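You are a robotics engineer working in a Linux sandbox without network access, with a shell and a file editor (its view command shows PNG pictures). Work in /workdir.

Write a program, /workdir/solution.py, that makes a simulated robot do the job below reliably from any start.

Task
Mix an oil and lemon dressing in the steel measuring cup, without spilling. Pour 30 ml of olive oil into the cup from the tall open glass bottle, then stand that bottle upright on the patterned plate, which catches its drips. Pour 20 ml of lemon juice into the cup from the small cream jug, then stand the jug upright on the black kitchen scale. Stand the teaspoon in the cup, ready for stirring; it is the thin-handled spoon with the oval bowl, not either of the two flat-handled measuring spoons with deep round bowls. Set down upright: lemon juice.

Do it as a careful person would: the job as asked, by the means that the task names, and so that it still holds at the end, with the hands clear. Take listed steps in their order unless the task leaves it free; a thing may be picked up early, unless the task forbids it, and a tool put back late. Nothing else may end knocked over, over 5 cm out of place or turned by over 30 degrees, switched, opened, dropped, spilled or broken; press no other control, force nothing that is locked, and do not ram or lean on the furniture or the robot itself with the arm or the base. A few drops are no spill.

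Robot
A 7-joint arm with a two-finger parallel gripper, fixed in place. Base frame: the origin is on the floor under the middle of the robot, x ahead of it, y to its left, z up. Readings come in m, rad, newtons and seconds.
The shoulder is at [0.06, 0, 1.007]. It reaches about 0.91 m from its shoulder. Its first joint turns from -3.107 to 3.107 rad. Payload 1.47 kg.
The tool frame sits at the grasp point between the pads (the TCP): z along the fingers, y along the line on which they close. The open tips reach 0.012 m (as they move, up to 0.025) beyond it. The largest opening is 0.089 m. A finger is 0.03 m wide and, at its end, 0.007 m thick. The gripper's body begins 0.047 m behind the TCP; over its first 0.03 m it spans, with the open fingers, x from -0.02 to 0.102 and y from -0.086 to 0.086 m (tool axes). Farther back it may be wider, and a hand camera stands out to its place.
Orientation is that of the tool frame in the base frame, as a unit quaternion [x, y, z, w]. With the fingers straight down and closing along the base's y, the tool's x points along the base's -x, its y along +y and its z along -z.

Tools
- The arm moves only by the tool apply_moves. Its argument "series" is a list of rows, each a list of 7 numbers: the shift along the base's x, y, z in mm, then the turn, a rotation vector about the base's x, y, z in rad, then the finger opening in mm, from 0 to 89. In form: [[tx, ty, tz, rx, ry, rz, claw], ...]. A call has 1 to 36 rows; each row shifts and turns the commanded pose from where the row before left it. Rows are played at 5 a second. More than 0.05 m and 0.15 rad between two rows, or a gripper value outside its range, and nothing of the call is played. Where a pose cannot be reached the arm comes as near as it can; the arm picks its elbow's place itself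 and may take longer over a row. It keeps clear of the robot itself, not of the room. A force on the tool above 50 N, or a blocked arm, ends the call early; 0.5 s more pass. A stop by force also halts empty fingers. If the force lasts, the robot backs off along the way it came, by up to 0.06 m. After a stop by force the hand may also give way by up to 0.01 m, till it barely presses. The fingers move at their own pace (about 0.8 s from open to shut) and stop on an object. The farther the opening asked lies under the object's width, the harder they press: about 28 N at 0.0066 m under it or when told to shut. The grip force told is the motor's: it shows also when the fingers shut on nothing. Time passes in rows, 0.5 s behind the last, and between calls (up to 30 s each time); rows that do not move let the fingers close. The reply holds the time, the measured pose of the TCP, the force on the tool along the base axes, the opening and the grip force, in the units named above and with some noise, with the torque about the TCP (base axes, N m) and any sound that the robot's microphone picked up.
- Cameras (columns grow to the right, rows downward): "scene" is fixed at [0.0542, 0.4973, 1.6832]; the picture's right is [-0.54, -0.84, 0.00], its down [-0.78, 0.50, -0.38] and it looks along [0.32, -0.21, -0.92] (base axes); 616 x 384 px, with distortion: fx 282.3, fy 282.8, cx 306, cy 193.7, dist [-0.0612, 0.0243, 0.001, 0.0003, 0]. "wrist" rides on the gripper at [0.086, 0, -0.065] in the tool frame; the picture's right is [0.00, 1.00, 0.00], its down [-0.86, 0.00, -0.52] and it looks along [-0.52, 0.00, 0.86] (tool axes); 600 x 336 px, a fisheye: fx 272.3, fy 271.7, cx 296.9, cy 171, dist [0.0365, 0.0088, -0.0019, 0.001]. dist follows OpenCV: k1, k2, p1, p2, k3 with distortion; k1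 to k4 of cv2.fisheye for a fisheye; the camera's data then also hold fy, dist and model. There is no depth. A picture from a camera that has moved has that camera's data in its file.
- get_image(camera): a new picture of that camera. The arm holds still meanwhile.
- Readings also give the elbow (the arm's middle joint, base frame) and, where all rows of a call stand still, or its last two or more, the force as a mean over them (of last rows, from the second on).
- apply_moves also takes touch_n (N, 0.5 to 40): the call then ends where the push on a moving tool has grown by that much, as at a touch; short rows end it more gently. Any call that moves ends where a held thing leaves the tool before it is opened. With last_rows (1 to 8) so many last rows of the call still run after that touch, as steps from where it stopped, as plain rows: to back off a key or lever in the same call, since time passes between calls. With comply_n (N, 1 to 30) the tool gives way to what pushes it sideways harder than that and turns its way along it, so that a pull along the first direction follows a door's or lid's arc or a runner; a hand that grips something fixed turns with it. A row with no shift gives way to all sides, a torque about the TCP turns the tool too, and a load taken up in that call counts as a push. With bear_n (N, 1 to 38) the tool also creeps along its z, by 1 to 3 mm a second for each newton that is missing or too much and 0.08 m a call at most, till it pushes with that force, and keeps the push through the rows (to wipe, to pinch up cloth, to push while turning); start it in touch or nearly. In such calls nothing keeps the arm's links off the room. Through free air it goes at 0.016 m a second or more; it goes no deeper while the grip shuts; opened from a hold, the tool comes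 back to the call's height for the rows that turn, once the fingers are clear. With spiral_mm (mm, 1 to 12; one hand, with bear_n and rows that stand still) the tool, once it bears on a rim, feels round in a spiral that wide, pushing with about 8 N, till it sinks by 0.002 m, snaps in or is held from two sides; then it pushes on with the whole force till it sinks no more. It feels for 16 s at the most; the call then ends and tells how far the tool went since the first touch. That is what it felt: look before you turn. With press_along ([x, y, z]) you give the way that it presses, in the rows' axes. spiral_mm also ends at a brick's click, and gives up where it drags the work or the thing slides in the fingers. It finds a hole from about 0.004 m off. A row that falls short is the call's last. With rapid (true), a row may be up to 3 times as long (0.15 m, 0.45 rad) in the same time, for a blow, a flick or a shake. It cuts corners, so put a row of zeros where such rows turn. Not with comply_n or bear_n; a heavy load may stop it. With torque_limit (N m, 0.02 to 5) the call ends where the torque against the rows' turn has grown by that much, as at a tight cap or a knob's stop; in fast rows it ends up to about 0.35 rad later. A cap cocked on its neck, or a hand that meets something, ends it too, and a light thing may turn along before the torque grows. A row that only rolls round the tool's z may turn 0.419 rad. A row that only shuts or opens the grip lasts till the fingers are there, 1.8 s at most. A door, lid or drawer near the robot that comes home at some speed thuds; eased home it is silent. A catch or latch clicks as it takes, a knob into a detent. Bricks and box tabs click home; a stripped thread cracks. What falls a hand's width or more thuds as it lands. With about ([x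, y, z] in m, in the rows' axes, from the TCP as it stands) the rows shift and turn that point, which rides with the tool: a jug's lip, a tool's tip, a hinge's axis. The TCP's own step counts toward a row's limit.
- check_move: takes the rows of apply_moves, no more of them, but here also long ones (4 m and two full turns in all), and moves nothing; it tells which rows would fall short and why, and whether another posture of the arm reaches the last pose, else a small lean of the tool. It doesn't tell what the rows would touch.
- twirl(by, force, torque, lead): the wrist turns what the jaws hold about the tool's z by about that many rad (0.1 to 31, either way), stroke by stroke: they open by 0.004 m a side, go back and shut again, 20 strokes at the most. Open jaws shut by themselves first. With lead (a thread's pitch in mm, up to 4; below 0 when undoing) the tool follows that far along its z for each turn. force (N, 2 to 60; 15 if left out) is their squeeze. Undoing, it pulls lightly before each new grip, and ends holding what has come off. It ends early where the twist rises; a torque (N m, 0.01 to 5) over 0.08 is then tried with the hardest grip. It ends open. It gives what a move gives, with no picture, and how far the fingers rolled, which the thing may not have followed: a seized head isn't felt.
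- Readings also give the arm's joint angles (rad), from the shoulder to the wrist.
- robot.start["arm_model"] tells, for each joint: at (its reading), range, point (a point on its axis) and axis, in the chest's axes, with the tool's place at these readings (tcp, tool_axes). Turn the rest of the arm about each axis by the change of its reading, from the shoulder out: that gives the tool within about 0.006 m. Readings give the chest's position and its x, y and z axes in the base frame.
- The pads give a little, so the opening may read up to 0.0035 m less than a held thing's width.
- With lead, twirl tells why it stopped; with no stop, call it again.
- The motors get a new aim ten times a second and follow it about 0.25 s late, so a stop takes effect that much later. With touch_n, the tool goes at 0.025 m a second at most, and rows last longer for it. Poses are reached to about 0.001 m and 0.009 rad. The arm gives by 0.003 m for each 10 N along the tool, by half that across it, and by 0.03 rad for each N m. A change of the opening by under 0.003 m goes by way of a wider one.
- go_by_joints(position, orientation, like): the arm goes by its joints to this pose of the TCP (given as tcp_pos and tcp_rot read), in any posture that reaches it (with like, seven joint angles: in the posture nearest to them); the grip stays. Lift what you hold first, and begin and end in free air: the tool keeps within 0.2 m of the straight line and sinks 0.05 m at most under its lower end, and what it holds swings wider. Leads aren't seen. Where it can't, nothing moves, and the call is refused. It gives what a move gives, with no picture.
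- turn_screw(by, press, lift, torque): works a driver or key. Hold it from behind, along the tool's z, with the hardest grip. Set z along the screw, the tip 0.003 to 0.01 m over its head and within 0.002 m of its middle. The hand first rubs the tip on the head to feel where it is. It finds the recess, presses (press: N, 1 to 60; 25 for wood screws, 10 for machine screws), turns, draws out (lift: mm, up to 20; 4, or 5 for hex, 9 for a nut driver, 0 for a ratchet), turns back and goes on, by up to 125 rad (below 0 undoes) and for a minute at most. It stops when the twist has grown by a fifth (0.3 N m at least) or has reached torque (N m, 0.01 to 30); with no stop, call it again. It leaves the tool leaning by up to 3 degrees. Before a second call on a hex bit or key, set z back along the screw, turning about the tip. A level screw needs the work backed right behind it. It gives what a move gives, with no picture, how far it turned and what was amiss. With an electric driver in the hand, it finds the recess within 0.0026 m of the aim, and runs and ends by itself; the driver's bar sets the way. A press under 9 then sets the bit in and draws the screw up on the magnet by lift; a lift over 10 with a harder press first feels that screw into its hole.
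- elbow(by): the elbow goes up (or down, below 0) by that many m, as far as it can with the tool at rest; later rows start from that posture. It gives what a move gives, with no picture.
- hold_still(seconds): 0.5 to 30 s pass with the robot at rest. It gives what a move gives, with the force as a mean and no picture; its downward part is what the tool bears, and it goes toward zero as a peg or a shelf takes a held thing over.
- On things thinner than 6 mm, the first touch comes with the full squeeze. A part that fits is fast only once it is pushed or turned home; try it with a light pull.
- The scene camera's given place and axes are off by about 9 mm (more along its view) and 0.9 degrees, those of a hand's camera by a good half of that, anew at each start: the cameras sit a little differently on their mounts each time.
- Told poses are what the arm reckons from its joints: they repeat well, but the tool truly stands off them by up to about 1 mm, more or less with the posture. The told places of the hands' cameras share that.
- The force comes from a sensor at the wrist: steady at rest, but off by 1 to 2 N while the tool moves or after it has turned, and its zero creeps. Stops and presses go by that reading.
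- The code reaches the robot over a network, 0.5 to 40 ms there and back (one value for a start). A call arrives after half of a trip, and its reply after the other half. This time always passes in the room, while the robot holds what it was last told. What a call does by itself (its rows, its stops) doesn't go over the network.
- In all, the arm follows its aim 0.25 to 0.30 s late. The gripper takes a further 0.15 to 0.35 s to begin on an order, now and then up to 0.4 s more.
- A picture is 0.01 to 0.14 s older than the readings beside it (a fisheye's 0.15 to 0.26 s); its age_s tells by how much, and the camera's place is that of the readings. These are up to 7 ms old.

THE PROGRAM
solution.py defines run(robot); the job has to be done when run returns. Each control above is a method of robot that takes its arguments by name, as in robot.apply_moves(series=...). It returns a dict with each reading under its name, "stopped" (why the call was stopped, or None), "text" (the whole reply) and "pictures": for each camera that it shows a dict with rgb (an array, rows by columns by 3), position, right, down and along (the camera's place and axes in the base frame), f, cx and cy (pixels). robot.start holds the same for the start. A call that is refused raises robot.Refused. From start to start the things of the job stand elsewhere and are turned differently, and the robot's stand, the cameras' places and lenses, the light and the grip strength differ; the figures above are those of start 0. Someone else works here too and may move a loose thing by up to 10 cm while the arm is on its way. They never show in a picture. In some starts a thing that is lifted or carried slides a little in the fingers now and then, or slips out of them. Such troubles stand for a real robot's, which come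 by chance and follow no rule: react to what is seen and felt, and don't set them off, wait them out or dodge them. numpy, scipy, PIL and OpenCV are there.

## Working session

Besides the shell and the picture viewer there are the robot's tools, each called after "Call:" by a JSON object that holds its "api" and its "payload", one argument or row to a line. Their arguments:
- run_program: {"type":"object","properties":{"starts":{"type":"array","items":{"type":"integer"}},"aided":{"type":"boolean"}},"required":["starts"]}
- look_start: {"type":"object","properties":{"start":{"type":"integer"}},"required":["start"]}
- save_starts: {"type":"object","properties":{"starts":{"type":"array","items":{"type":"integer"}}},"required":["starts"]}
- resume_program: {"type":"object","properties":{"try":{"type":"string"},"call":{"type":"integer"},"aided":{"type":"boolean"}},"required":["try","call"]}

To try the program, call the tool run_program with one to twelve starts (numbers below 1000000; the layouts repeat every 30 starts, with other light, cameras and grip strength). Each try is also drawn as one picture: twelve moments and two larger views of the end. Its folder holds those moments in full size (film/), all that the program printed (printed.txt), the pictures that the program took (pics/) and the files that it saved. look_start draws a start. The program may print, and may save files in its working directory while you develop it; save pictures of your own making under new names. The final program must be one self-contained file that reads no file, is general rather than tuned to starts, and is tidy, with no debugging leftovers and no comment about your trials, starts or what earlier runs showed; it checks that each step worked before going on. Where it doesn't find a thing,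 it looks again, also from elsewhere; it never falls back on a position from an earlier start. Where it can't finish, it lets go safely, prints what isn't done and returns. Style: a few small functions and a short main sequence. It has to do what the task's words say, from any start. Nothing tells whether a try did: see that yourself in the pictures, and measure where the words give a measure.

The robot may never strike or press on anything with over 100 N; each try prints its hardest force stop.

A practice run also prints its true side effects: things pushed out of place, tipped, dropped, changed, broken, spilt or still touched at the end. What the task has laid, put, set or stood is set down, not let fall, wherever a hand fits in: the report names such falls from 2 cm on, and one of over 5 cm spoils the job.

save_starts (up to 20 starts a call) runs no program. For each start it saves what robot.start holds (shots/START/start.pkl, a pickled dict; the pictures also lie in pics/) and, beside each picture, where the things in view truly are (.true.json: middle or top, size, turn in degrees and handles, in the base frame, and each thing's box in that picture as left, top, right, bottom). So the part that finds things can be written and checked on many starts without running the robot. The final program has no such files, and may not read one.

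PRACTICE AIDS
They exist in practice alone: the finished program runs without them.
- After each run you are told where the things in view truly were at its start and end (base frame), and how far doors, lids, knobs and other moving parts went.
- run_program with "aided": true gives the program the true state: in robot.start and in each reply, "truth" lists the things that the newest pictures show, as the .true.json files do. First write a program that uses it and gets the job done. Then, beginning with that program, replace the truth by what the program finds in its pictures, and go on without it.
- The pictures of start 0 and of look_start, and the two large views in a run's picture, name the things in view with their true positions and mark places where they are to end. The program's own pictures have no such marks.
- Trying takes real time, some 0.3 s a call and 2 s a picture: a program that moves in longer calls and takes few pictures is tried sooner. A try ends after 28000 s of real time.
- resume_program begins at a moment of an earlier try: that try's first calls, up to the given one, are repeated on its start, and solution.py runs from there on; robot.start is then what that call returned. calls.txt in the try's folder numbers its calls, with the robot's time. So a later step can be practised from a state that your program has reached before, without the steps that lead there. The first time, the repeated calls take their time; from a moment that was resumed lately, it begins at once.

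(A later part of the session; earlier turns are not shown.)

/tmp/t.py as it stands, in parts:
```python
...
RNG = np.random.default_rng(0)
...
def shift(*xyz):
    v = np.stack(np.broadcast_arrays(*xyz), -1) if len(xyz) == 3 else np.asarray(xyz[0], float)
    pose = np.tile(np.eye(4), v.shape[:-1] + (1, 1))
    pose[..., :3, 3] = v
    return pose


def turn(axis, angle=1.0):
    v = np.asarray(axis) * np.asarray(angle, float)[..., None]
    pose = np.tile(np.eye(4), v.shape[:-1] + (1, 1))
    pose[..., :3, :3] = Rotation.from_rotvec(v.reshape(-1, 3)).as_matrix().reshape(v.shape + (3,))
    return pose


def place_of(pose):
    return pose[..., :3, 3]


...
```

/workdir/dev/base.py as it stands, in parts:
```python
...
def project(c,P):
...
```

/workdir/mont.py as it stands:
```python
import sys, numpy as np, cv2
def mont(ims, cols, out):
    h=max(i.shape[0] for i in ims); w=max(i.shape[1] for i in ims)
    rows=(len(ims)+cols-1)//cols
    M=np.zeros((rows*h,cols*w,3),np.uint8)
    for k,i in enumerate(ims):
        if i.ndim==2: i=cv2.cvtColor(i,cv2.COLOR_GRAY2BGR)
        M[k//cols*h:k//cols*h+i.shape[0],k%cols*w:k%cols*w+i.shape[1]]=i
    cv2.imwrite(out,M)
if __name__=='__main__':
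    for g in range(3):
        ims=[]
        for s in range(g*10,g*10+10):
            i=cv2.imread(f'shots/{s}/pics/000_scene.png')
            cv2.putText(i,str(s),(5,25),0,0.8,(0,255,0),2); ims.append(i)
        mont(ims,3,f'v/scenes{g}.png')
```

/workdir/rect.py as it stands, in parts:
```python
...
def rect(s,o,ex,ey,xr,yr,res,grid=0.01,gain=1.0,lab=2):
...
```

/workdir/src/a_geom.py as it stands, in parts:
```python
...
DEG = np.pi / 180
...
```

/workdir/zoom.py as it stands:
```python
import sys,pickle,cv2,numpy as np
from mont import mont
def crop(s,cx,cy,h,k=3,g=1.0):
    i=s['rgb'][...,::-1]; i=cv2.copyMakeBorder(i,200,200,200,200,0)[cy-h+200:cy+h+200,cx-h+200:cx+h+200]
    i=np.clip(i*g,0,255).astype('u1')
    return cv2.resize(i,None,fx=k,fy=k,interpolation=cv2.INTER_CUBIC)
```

View /workdir/v/s.png

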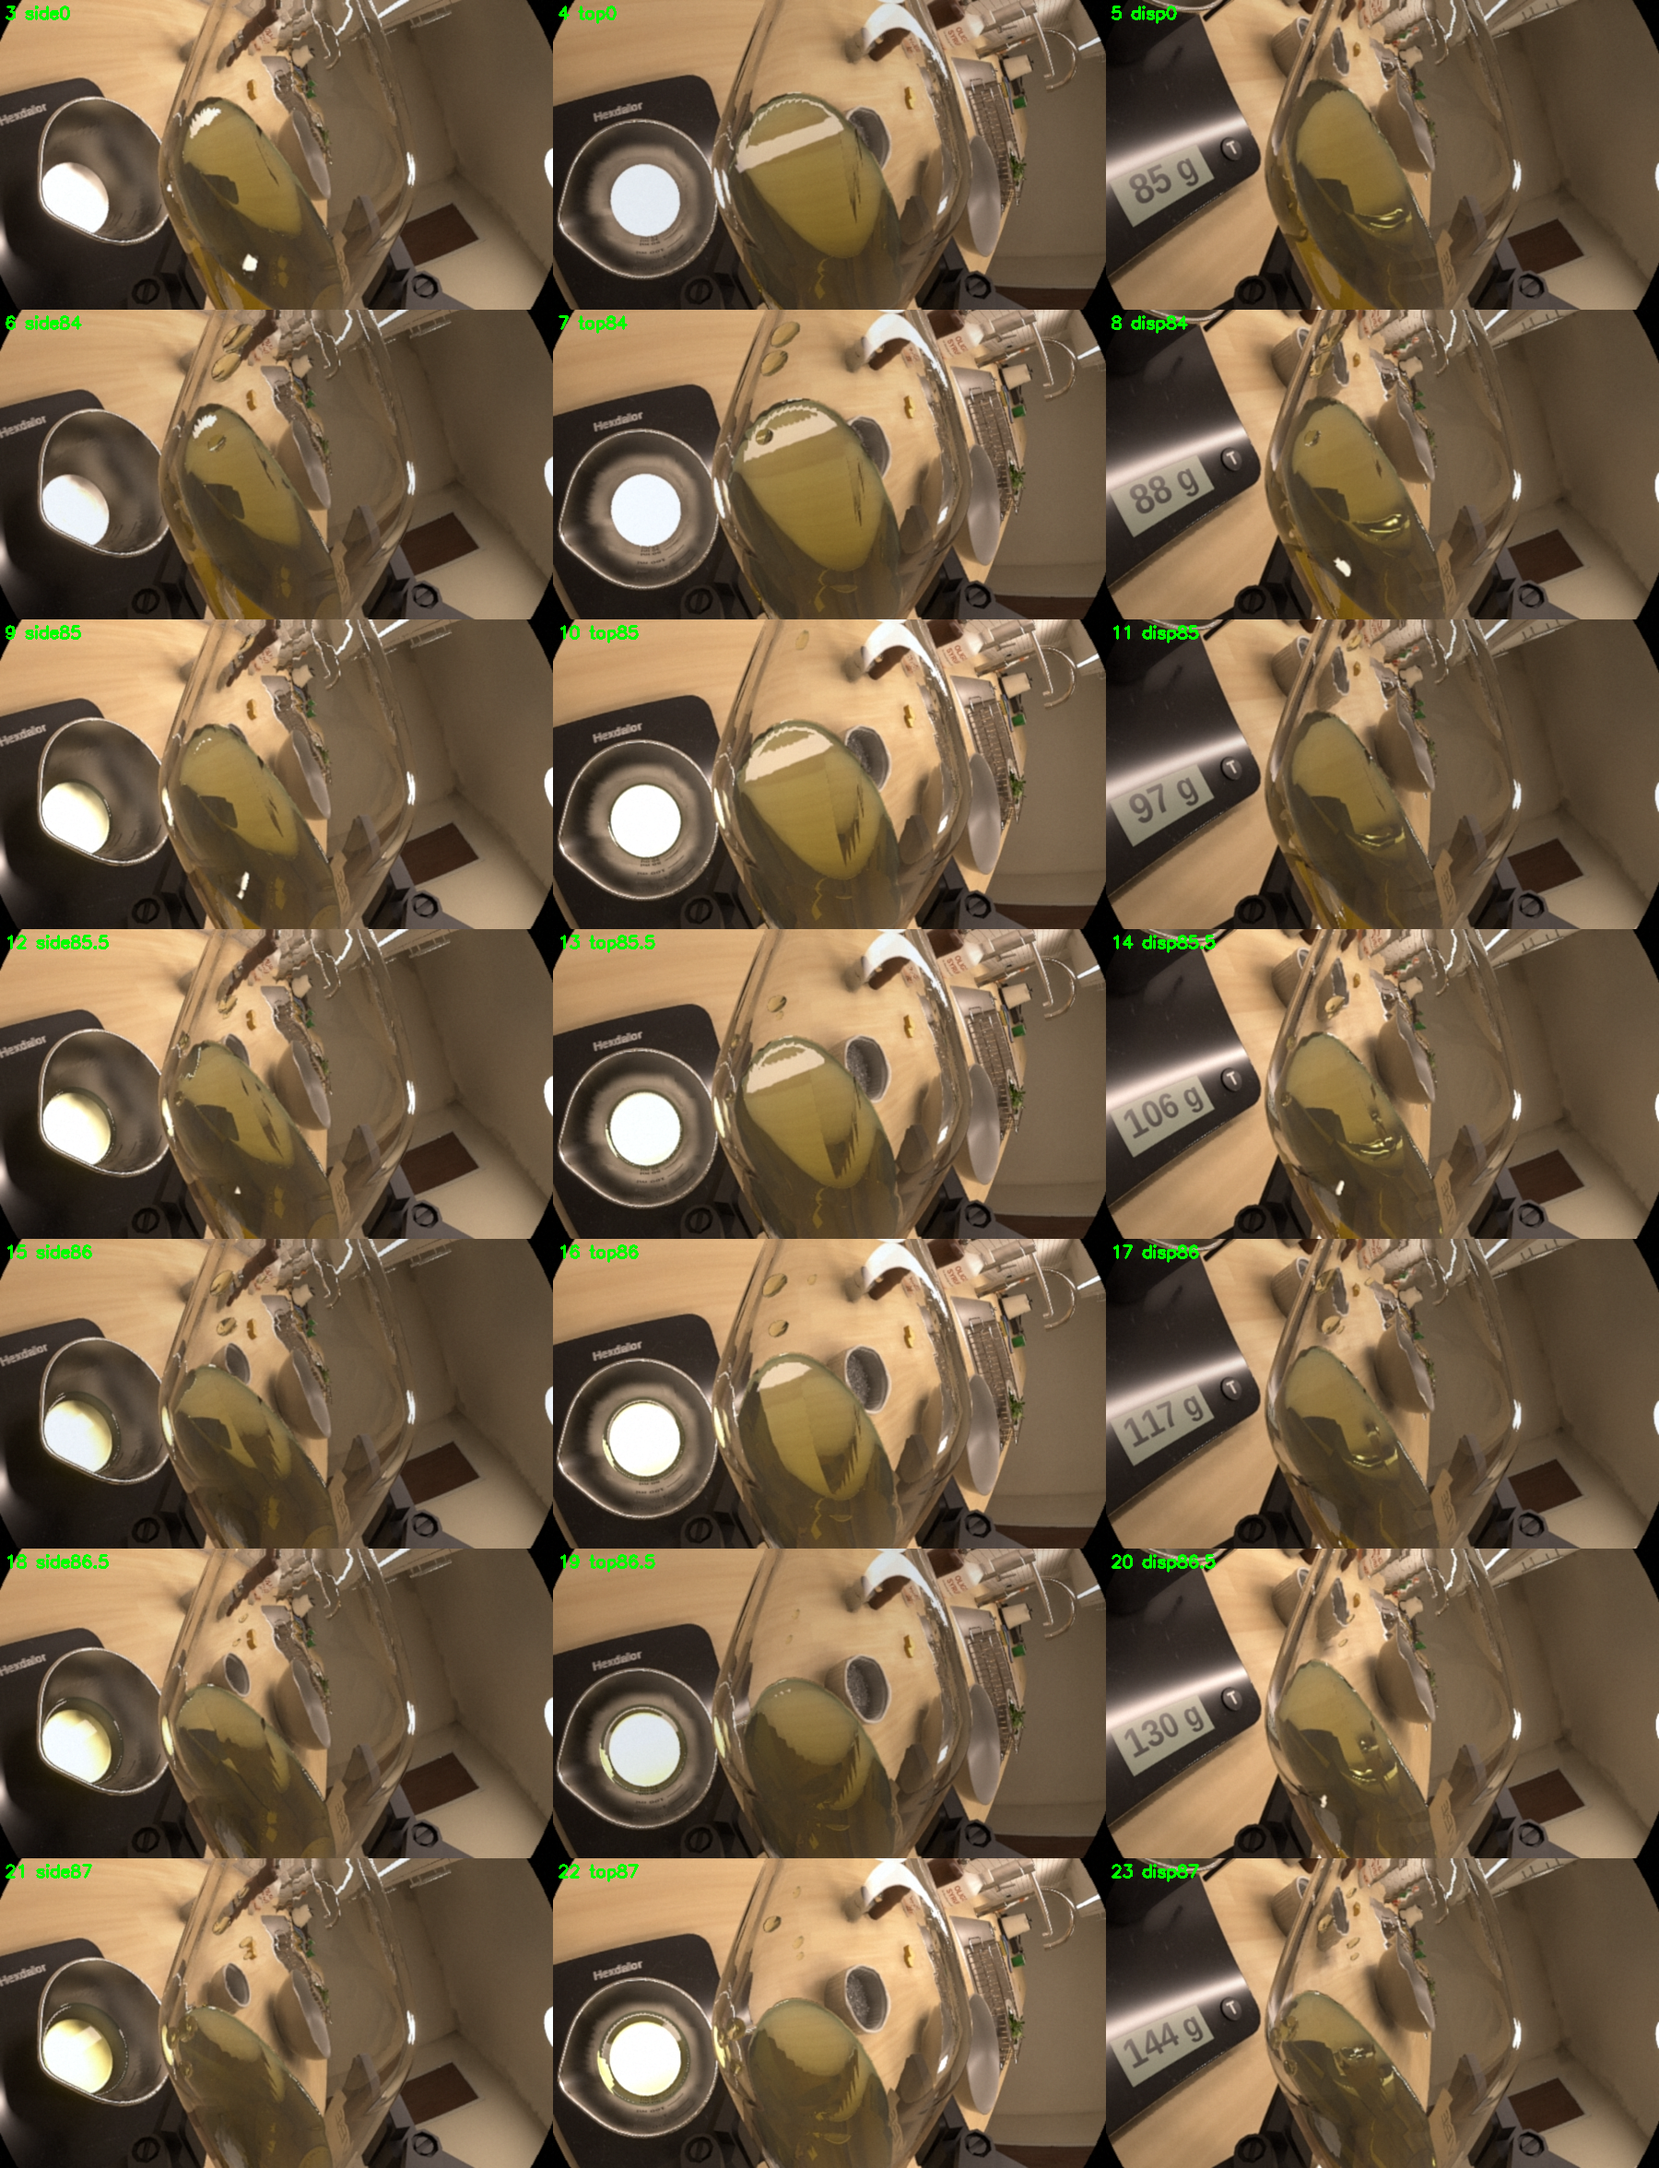

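```bash
cd /workdir; cat > dev/zc.py <<'E'
import sys,pickle; sys.path[:0]=['.','dev']
from zoom import *
from base import project
def cupcrop(s,c,h=75,k=4,g=1.0):
    u,v=project(s,np.array(c)).round().astype(int); return crop(s,u,v,h,k,g)
if __name__=='__main__':
    ims=[]
    for run,c in (('008_start1',(0.7488,-0.002,0.95)),('008_start25',(0.5239,-0.5273,0.95))):
        d=pickle.load(open(f'runs/{run}/e.pkl','rb'))
        S=[s for s in d['shots'] if s['tag'].startswith('side')]
        mont([cupcrop(s,c,75,3,1.6) for s in S]+[cupcrop(s,c,90,2.5,1.3) for s in d['shots'] if s['tag'].startswith('top')][::2]+[cv2.resize(np.vstack([cupcrop(s,(0.751-0.092,0,0.918) if run[-2]=='t' else (0.527-0.065,-0.527+0.065,0.918),50,1)[20:84] for s in d['shots'] if s['tag'].startswith('disp')]),None,fx=1,fy=1)],4,f'v/{run}.png')
E
python3 dev/zc.py
```

```text
(no output)
```

View /workdir/v/008_start1.png

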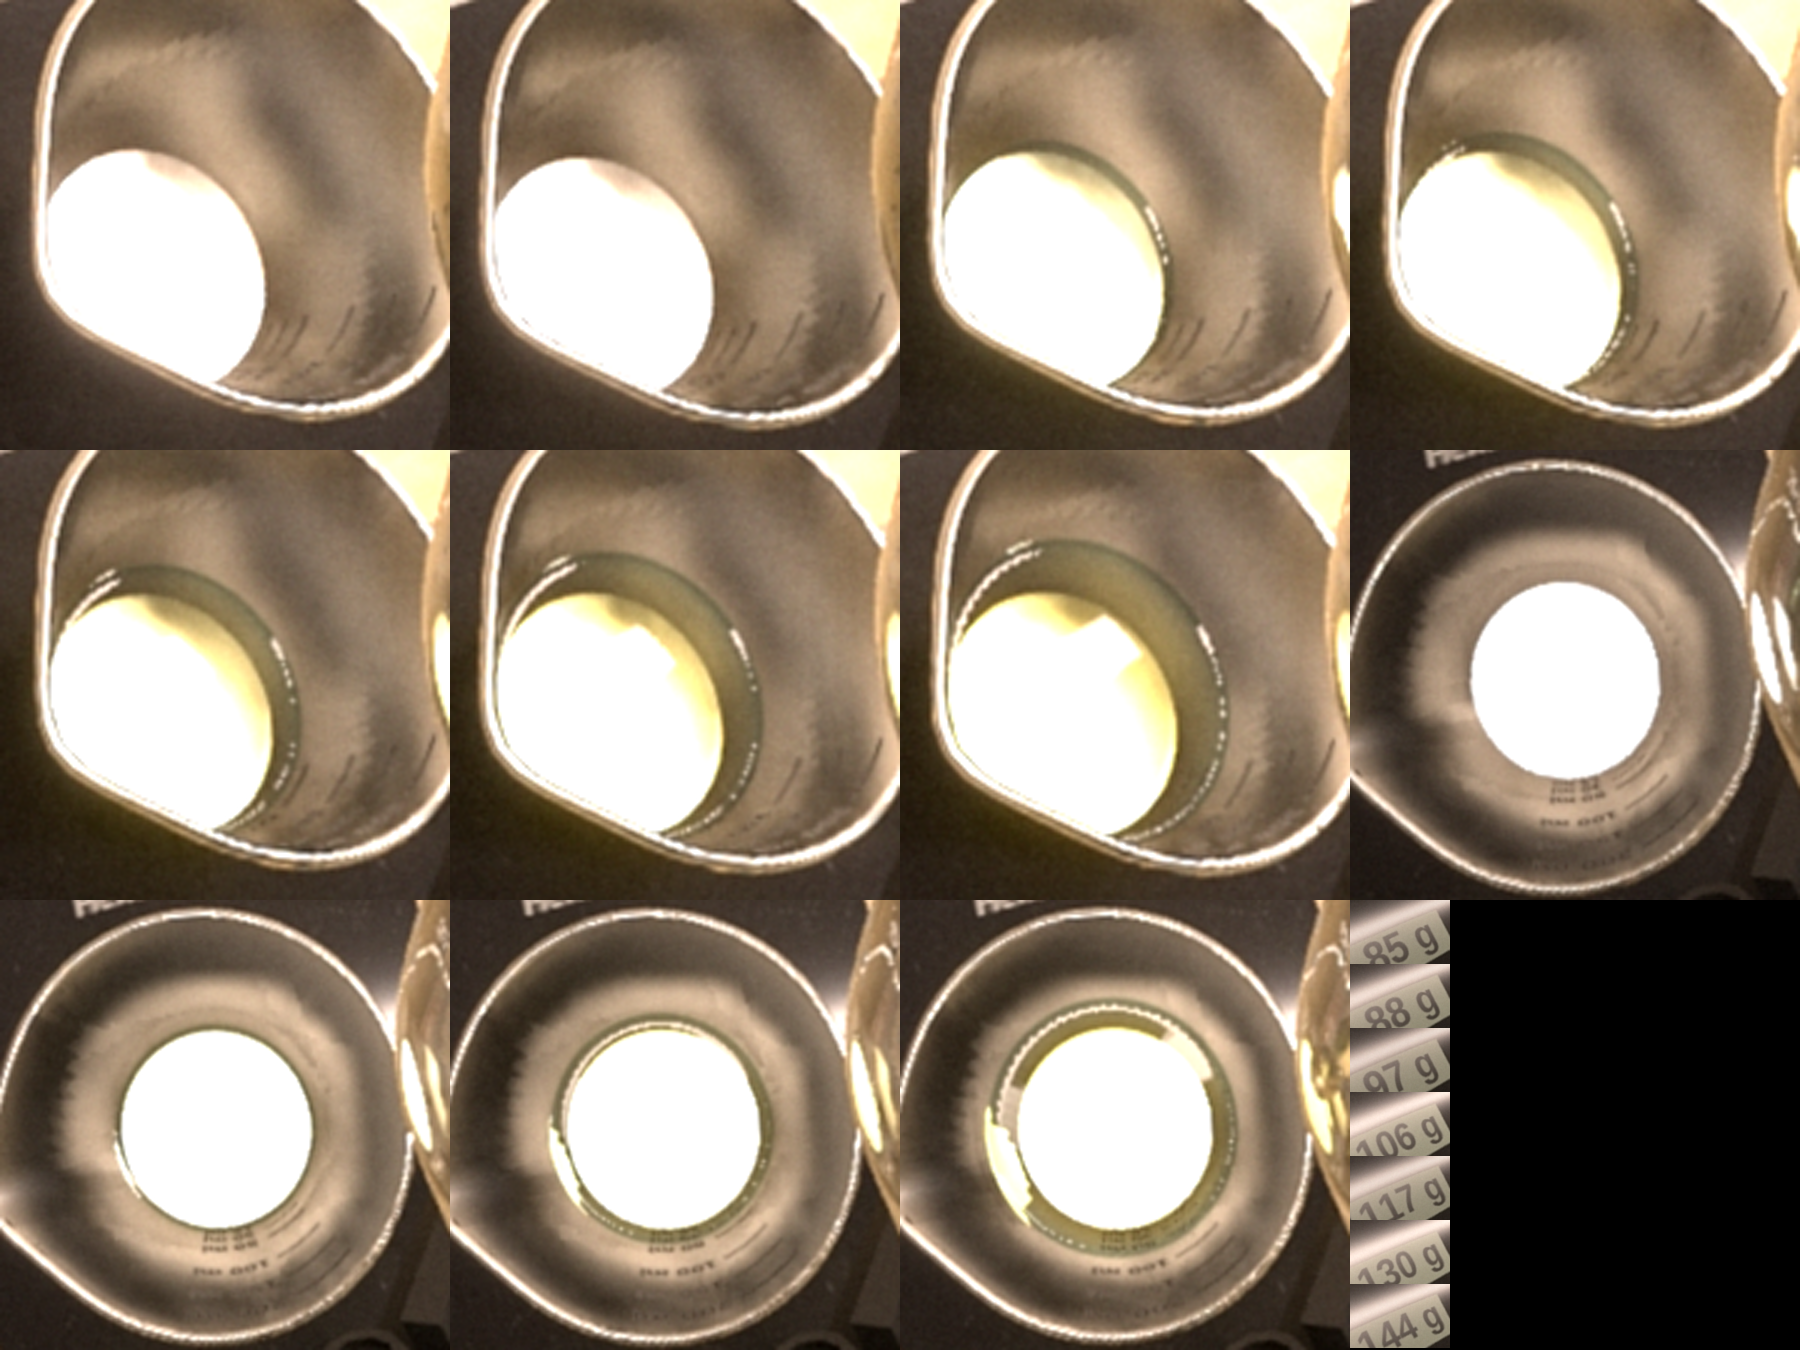

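View /workdir/v/008_start25.png

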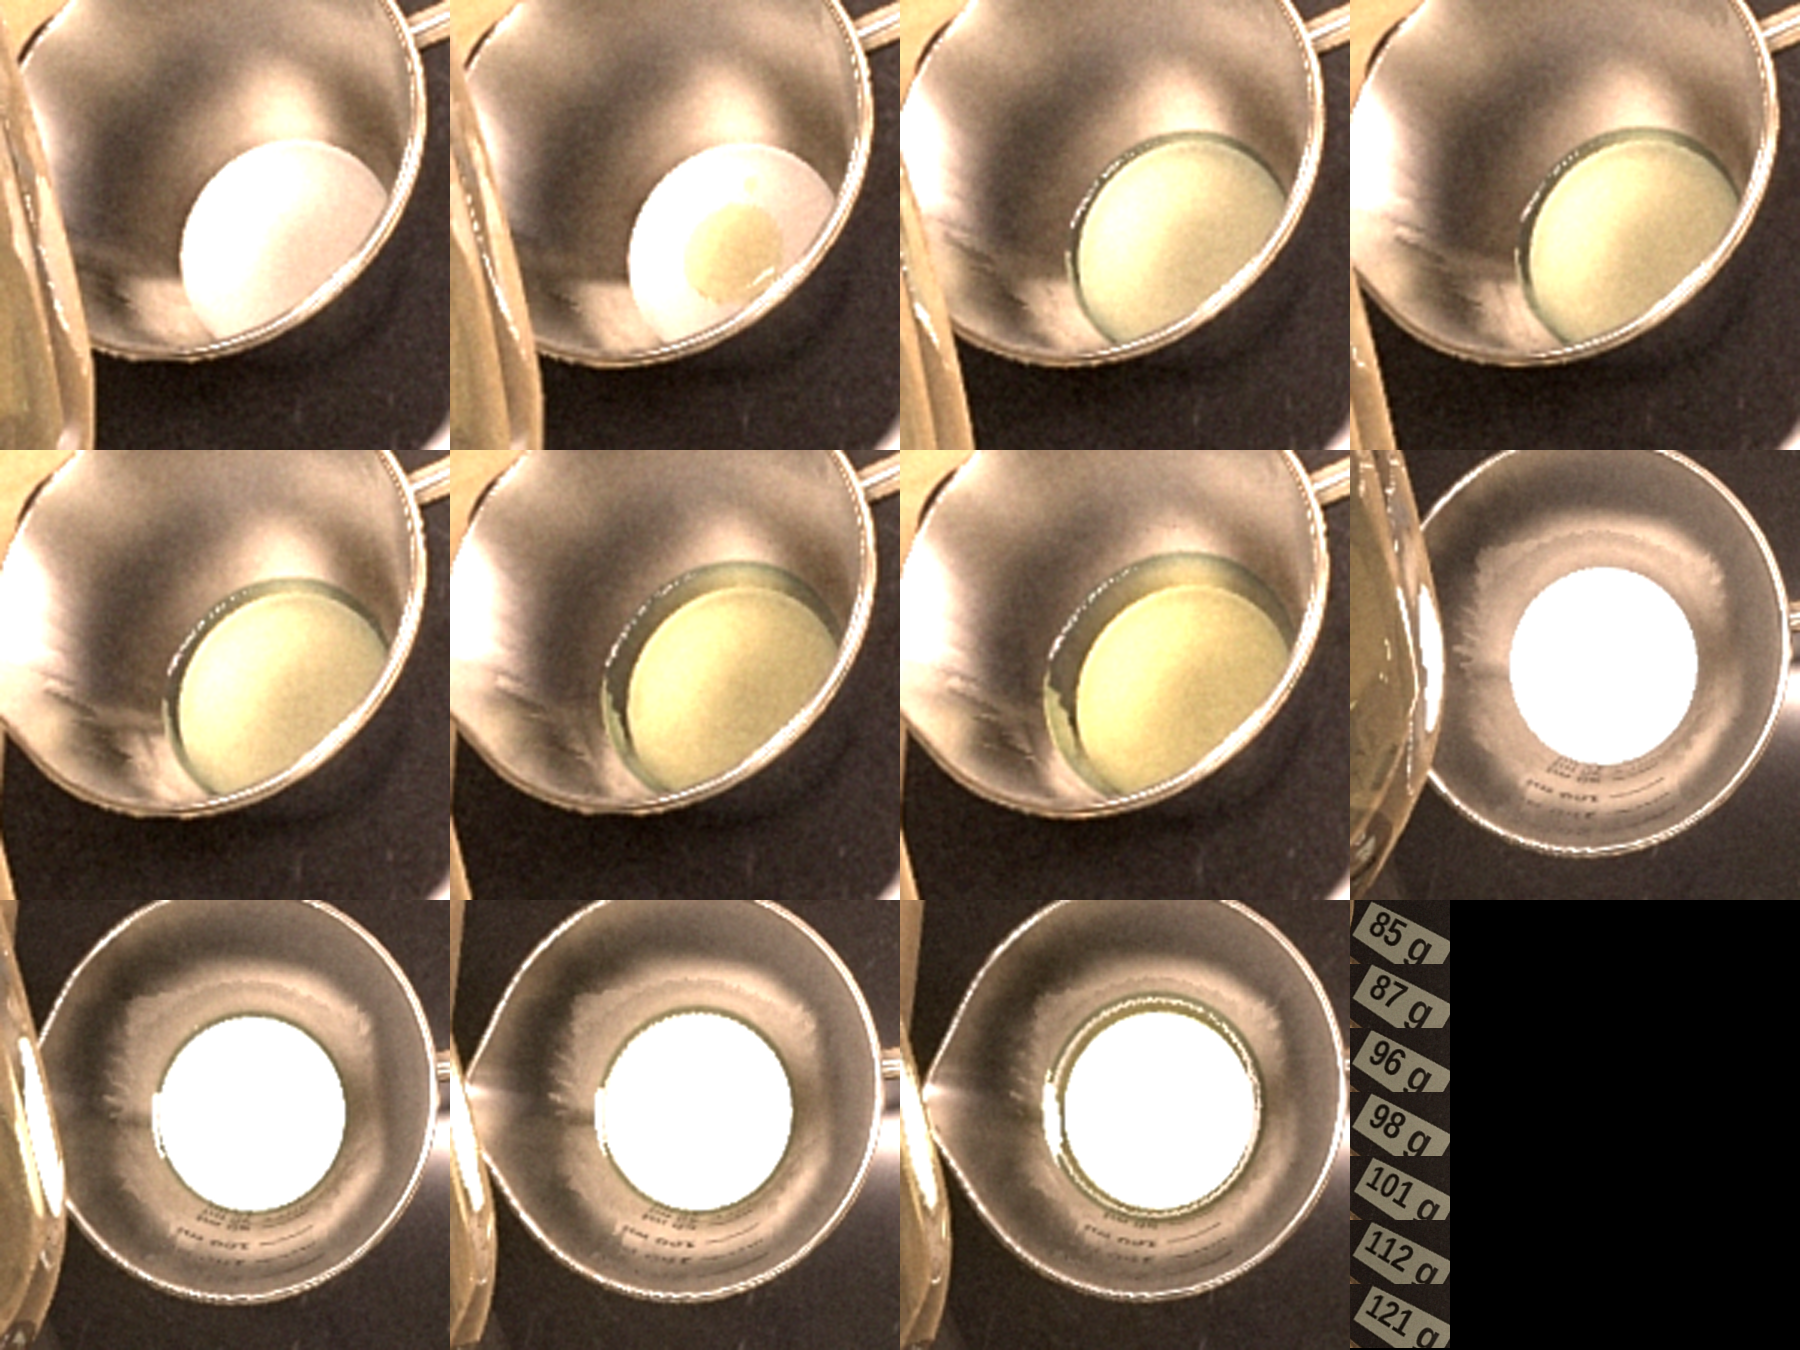

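```bash
cd /workdir
cat > src/b_see.py <<'E'


# ---------------------------------------------------------------- pictures, and outlines fitted to them

class Picture:
    """A camera's picture with its geometry, and the directions of its edges as doubled complex angles."""

    def __init__(self, data):
        self.data, self.position = data, np.array(data["position"])
        self.axes = np.array([data["right"], data["down"], data["along"]]).T
        self.colour = np.log(cv2.GaussianBlur(data["rgb"].astype(np.float32), (0, 0), 0.7) + 12)
        dx, dy = (cv2.Scharr(self.colour, -1, *way) / 32 for way in ((1, 0), (0, 1)))
        slope = dx + 1j * dy
        energy = (np.abs(slope) ** 2).sum(2)
        edges = (slope ** 2).sum(2) / (energy + 12 * np.median(energy))
        self.edges = [ndimage.gaussian_filter(edges, blur) for blur in (2.0, 1.0, 0.5)]

    def pixel(self, points):
        """Where points appear, as column + 1j * row."""
        x, y, z = np.moveaxis((points - self.position) @ self.axes, -1, 0)
        k, off = self.data["dist"], np.hypot(x, y) + 1e-9
        if self.data["model"] == "fisheye":
            t = np.arctan2(off, z)
            t2 = np.minimum(t * t, 1.5)
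            radius = t * (1 + t2 * (k[0] + t2 * (k[1] + t2 * (k[2] + t2 * k[3]))))
        else:
            t = off / np.maximum(z, 1e-3)
            t2 = np.minimum(t * t, 2)
            radius = t * (1 + t2 * (k[0] + t2 * (k[1] + t2 * k[4])))
        return self.data["cx"] + self.data["f"] * radius * x / off + 1j * (self.data["cy"] + self.data["fy"] * radius * y / off)

    @staticmethod
    def sample(layer, pixel):
        return ndimage.map_coordinates(layer, [pixel.imag, pixel.real], order=1)
E
cat > dev/lv.py <<'E'
import sys,pickle; sys.path[:0]=['.','dev']
exec(open('src/a_geom.py').read()); exec(open('src/b_see.py').read())
from mont import mont
np.set_printoptions(precision=4,suppress=True,linewidth=160)
def ring(r,z,a): return np.stack([r*np.cos(a),r*np.sin(a),z+0*a*r],-1)
def unwrap(p,c,rf,az,zs):
    P=c+ring(rf(zs)[:,None],zs[:,None],az[None]); px=p.pixel(P)
    return np.stack([p.sample(p.data['rgb'][...,k].astype('f4'),px) for k in range(3)],-1)
if __name__=='__main__':
    ims=[]
    for run,c,yaw in (('008_start1',(0.7488,-0.002,0.918),87),('008_start25',(0.5239,-0.5273,0.918),58)):
        d=pickle.load(open(f'runs/{run}/e.pkl','rb'))
        for tag in ('top0','side0'):
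            s=[s for s in d['shots'] if s['tag']==tag][0]; p=Picture(s); c0=np.array(c)
            a=np.linspace(0.8,2*np.pi-0.8,80)+yaw*DEG
            def sc(v,lv):
                P=c0+v+ring(0.041,0.064,a); px=p.pixel(P); t=p.pixel(P+1e-4*np.c_[-np.sin(a),np.cos(a),0*a])-px
                return (p.sample(p.edges[lv],px)*np.conj(t/abs(t))**2).real.mean()
            v=np.zeros(3)
            for lv in range(3): r=optimize.minimize(lambda w:sc(w/1000,lv),v*1000,method='Powell',bounds=[(-8,8)]*3); v=r.x/1000
            print(run,tag,v,r.fun)
            az=np.linspace(0,2*np.pi,900)+yaw*DEG; rs=np.arange(0.052,0.034,-0.0001)
            px=p.pixel(c0+v+ring(rs[:,None],0.064,az[None])); im=np.stack([p.sample(s['rgb'][...,k].astype('f4'),px) for k in (2,1,0)],-1)
            im[[10,60,110,160],::6]=(0,255,0); ims.append(im.astype('u1'))
            rs=np.arange(0.032,0.022,-0.0001)
            px=p.pixel(c0+v+ring(rs[:,None],0.001,az[None])); im=np.stack([p.sample(s['rgb'][...,k].astype('f4'),px) for k in (2,1,0)],-1)
            im[[20,70],::6]=(0,255,0); ims.append(im.astype('u1'))
    mont(ims,2,'v/a.png')
E
python3 dev/lv.py
```

```text
008_start1 top0 [-0.0069  0.0006 -0.0073] -0.6428710280120757
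008_start1 side0 [-0.      0.006  -0.0036] -0.3564733130373162
008_start25 top0 [ 0.0013 -0.008   0.0048] -0.7171562222943502
008_start25 side0 [-0.0051 -0.0077  0.0073] -0.731954515029978
```

View /workdir/v/a.png

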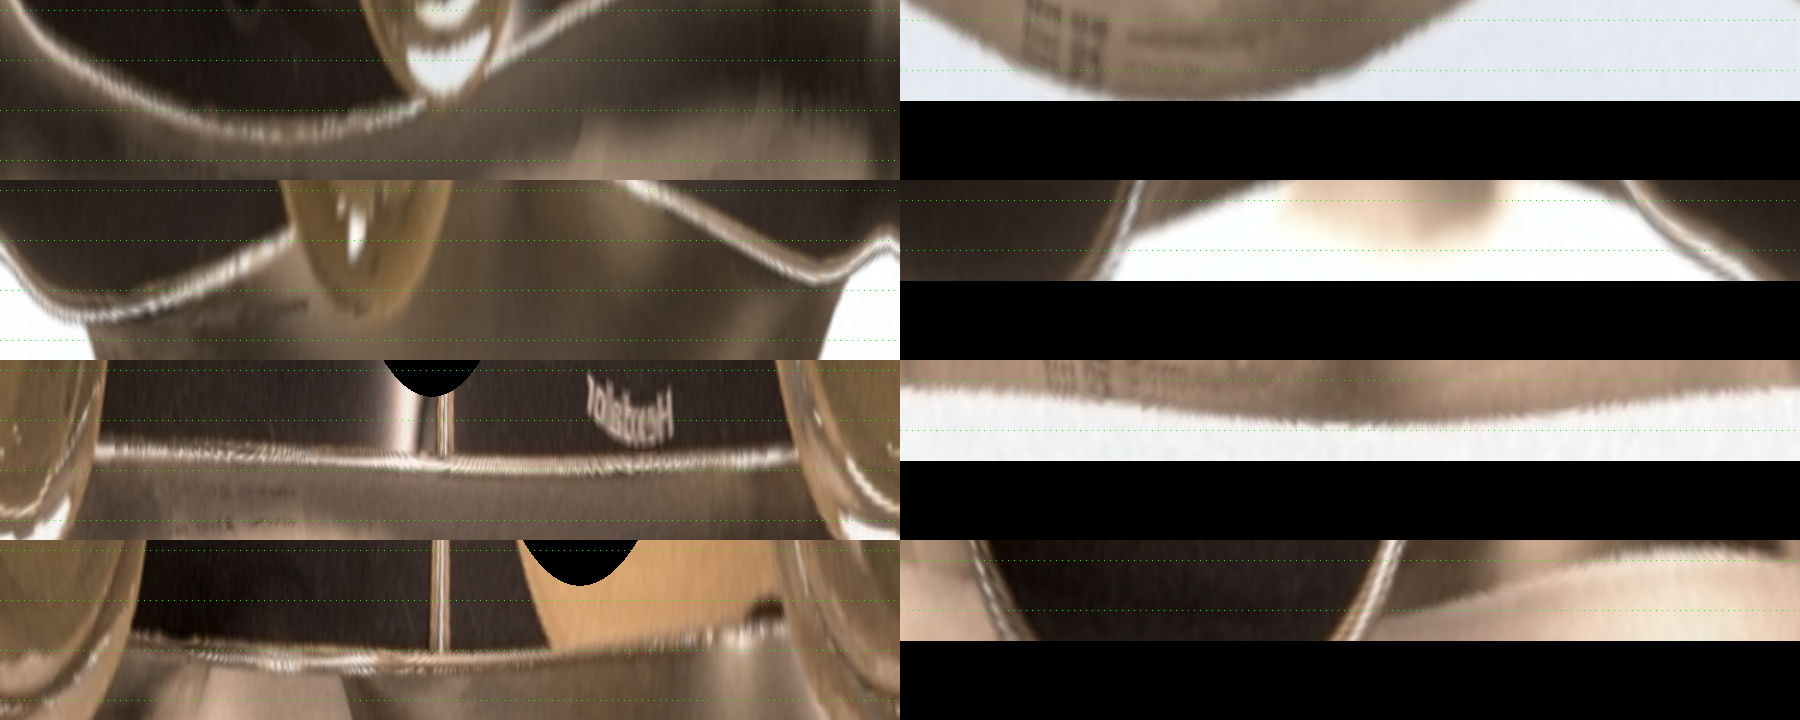

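```bash
cd /workdir; cat > dev/lv2.py <<'E'
exec(open('dev/lv.py').read().split("if __name__")[0])
ims=[]
for run,c,yaw in (('008_start1',(0.7488,-0.002,0.918),87),('008_start25',(0.5239,-0.5273,0.918),58)):
    d=pickle.load(open(f'runs/{run}/e.pkl','rb'))
    for tag in ('top0','side0'):
        s=[s for s in d['shots'] if s['tag']==tag][0]; p=Picture(s); c0=np.array(c)
        a=np.linspace(0.9,2*np.pi-0.9,80)+yaw*DEG
        def sc(v,lv):
            P=c0+v[:,None]+ring(0.041,0.064,a); px=p.pixel(P); t=p.pixel(P+1e-4*np.c_[-np.sin(a),np.cos(a),0*a])-px
            return -(p.sample(p.edges[lv],px)*np.conj(t/abs(t))**2).real.mean(1)
        v=np.zeros(3)
        for lv,sg in ((0,0.008),(0,0.003),(1,0.002),(1,0.001),(2,0.0005),(2,0.0002)):
            V=v+RNG.normal(0,sg,(1500,3)); V[0]=v; S=sc(V,lv); v=V[S.argmax()]
        T=shift(s['read']['tcp_pos'])@turn(Rotation.from_quat(s['read']['tcp_rot']).as_rotvec())
        print(run,tag,v,S.max(),'tool',v@T[:3,:3],'cam',v@p.axes, s['read']['ft_force'],s['read']['wrist_torque'], np.linalg.inv(T)@np.r_[p.position,1],s['age_s'])
        az=np.linspace(0,2*np.pi,900)+yaw*DEG; rs=np.arange(0.052,0.034,-0.0001)
        px=p.pixel(c0+v+ring(rs[:,None],0.064,az[None])); im=np.stack([p.sample(s['rgb'][...,k].astype('f4'),px) for k in (2,1,0)],-1)
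        im[[10,60,110,160],::6]=(0,255,0); ims.append(im.astype('u1'))
        rs=np.arange(0.032,0.022,-0.0001)
        px=p.pixel(c0+v+ring(rs[:,None],0.001,az[None])); im=np.stack([p.sample(s['rgb'][...,k].astype('f4'),px) for k in (2,1,0)],-1)
        im[[20,70],::6]=(0,255,0); ims.append(im.astype('u1'))
mont(ims,2,'v/a.png')
E
python3 dev/lv2.py
```

```text
008_start1 top0 [-0.0005  0.0035  0.0158] 0.8834873888108461 tool [ 0.0083  0.0076 -0.0117] cam [ 0.0077 -0.0011 -0.0143] [0.5, -0.3, -9.1] [-0.22, -0.29, -0.05] [ 0.086  -0.0007 -0.0649  1.    ] 0.233
008_start1 side0 [0.002  0.0152 0.0144] 0.7008478320584122 tool [ 0.0112  0.0088 -0.0155] cam [ 0.0088 -0.0016 -0.019 ] [1.0, 1.6, -8.3] [-0.25, -0.25, -0.16] [ 0.0859 -0.0002 -0.065   1.    ] 0.213
008_start25 top0 [-0.     -0.0071  0.0125] 0.9048255724569906 tool [ 0.0109 -0.0056 -0.0076] cam [-0.0056 -0.0054 -0.0121] [-1.3, 0.7, -6.5] [-0.16, -0.13, -0.13] [ 0.0861  0.0007 -0.0643  1.    ] 0.203
008_start25 side0 [-0.007  -0.0062  0.0104] 0.7950070775489844 tool [ 0.0084 -0.0045 -0.0103] cam [-0.0045 -0.0018 -0.0131] [-1.1, 1.0, -6.4] [-0.14, -0.04, -0.16] [ 0.0865  0.0007 -0.0642  1.    ] 0.215
```

View /workdir/v/a.png

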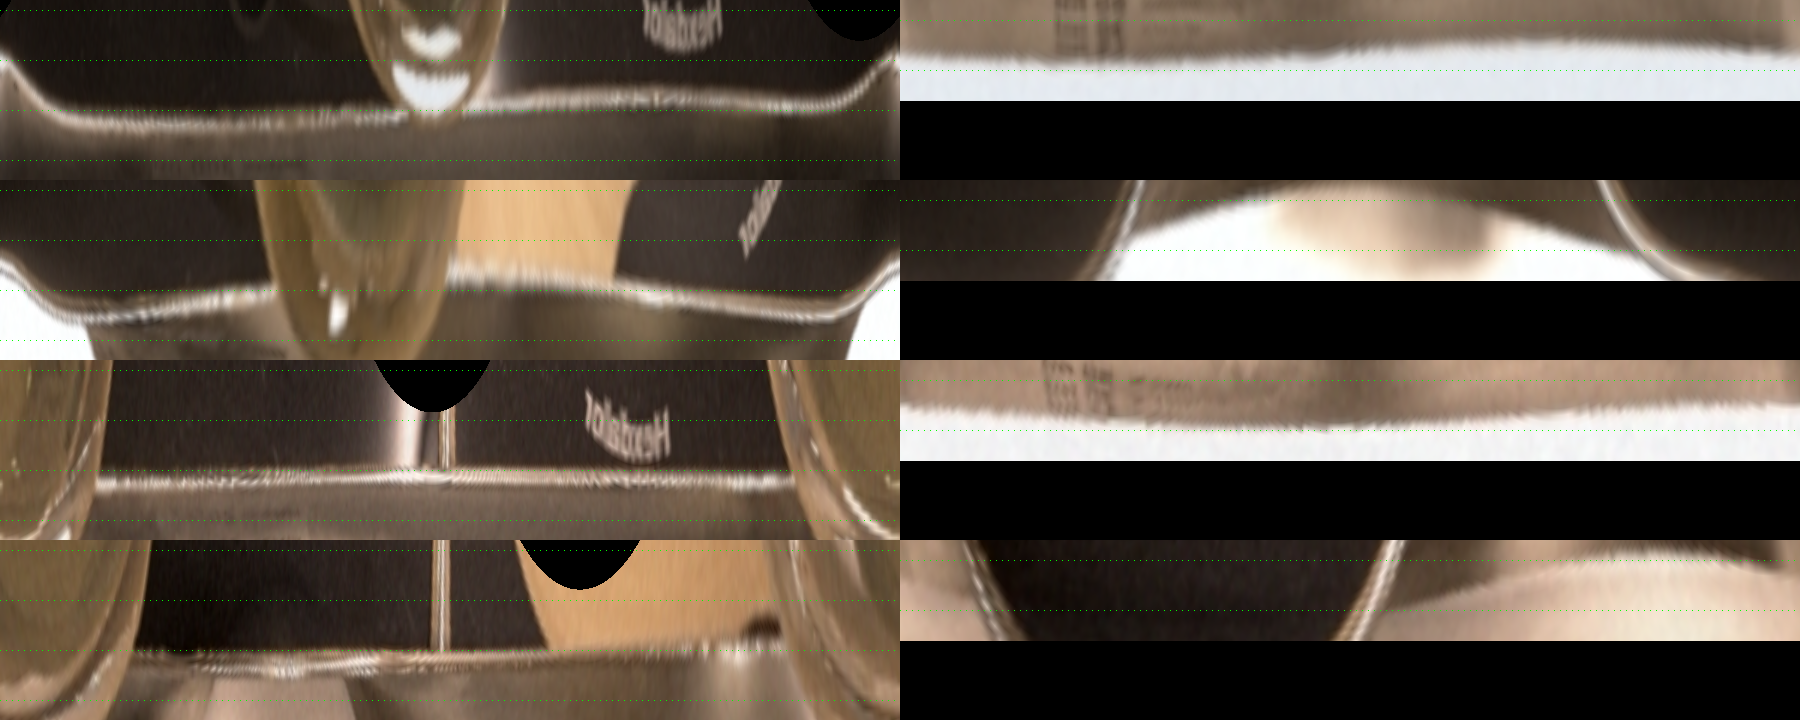

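```bash
cd /workdir; cat > dev/lv3.py <<'E'
exec(open('dev/lv.py').read().split("if __name__")[0])
from rect import rect
d=pickle.load(open('runs/004_start0/e1.pkl','rb'))
print([(k,s['tag']) for k,s in enumerate(d['shots'])])
t=[t for t in d['start']['truth'] if 'measuring cup' in t['name']][0]; print(t)
P=shift(*t['centre'][:2],0.9)@turn(Z,t['yaw']*DEG)@shift(0.015,0,0)
ims=[]
for s in d['shots']:
    if 'cup' in s['tag'] and s['cam']=='wrist':
        print(s['position']-place_of(P),s['f'],s['fy'],s['cx'],s['cy'],s['dist'])
        ims.append(rect(s,place_of(P)+Z*0.065,P[:3,0],P[:3,1],(-0.08,0.06),(-0.06,0.06),0.0002))
d=pickle.load(open('runs/008_start1/e.pkl','rb')); P=shift(0.7488,-0.002,0.918)@turn(Z,87*DEG)
for s in d['shots'][3:5]:
    print(s['position']-place_of(P),s['f'],s['fy'],s['cx'],s['cy'],s['dist'])
    ims.append(rect(s,place_of(P)+Z*0.065,P[:3,0],P[:3,1],(-0.08,0.06),(-0.06,0.06),0.0002,gain=1.5))
for s in d['shots'][4:6]:
    ims.append(rect(s,(0.751,0,0.918),X,Y,(-0.14,0.14),(-0.12,0.12),0.0004,gain=1.5))
mont(ims,2,'v/a.png')
E
python3 dev/lv3.py
```

```text
[(0, 'over1'), (1, 'over2'), (2, 'over3'), (3, 'jugtop64'), (4, 'jugtop154'), (5, 'jug55_110'), (6, 'jug55_154'), (7, 'cuptop45'), (8, 'cuptop135'), (9, 'cup60_-45'), (10, 'spoon'), (11, 'scale'), (12, 'plate'), (13, 'bottop'), (14, 'bot40')]
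{'name': 'steel measuring cup', 'centre': [0.352, 0.181, 0.932], 'size': [0.117, 0.084, 0.065], 'yaw': -59.0, 'tilt': 0, 'foot_top_z': [0.9, 0.965]}
[-0.0075  0.0132  0.2314] 272.3 271.7 296.9 171.0 [ 0.0365  0.0088 -0.0019  0.001 ]
[-0.0125  0.0192  0.3071] 272.3 271.7 296.9 171.0 [ 0.0365  0.0088 -0.0019  0.001 ]
[-0.0783  0.0838  0.2051] 272.3 271.7 296.9 171.0 [ 0.0365  0.0088 -0.0019  0.001 ]
[-0.0049  0.1022  0.1873] 272.3 271.7 296.9 171.0 [ 0.0365  0.0088 -0.0019  0.001 ]
[-0.0033 -0.0008  0.223 ] 272.3 271.7 296.9 171.0 [ 0.0365  0.0088 -0.0019  0.001 ]
```

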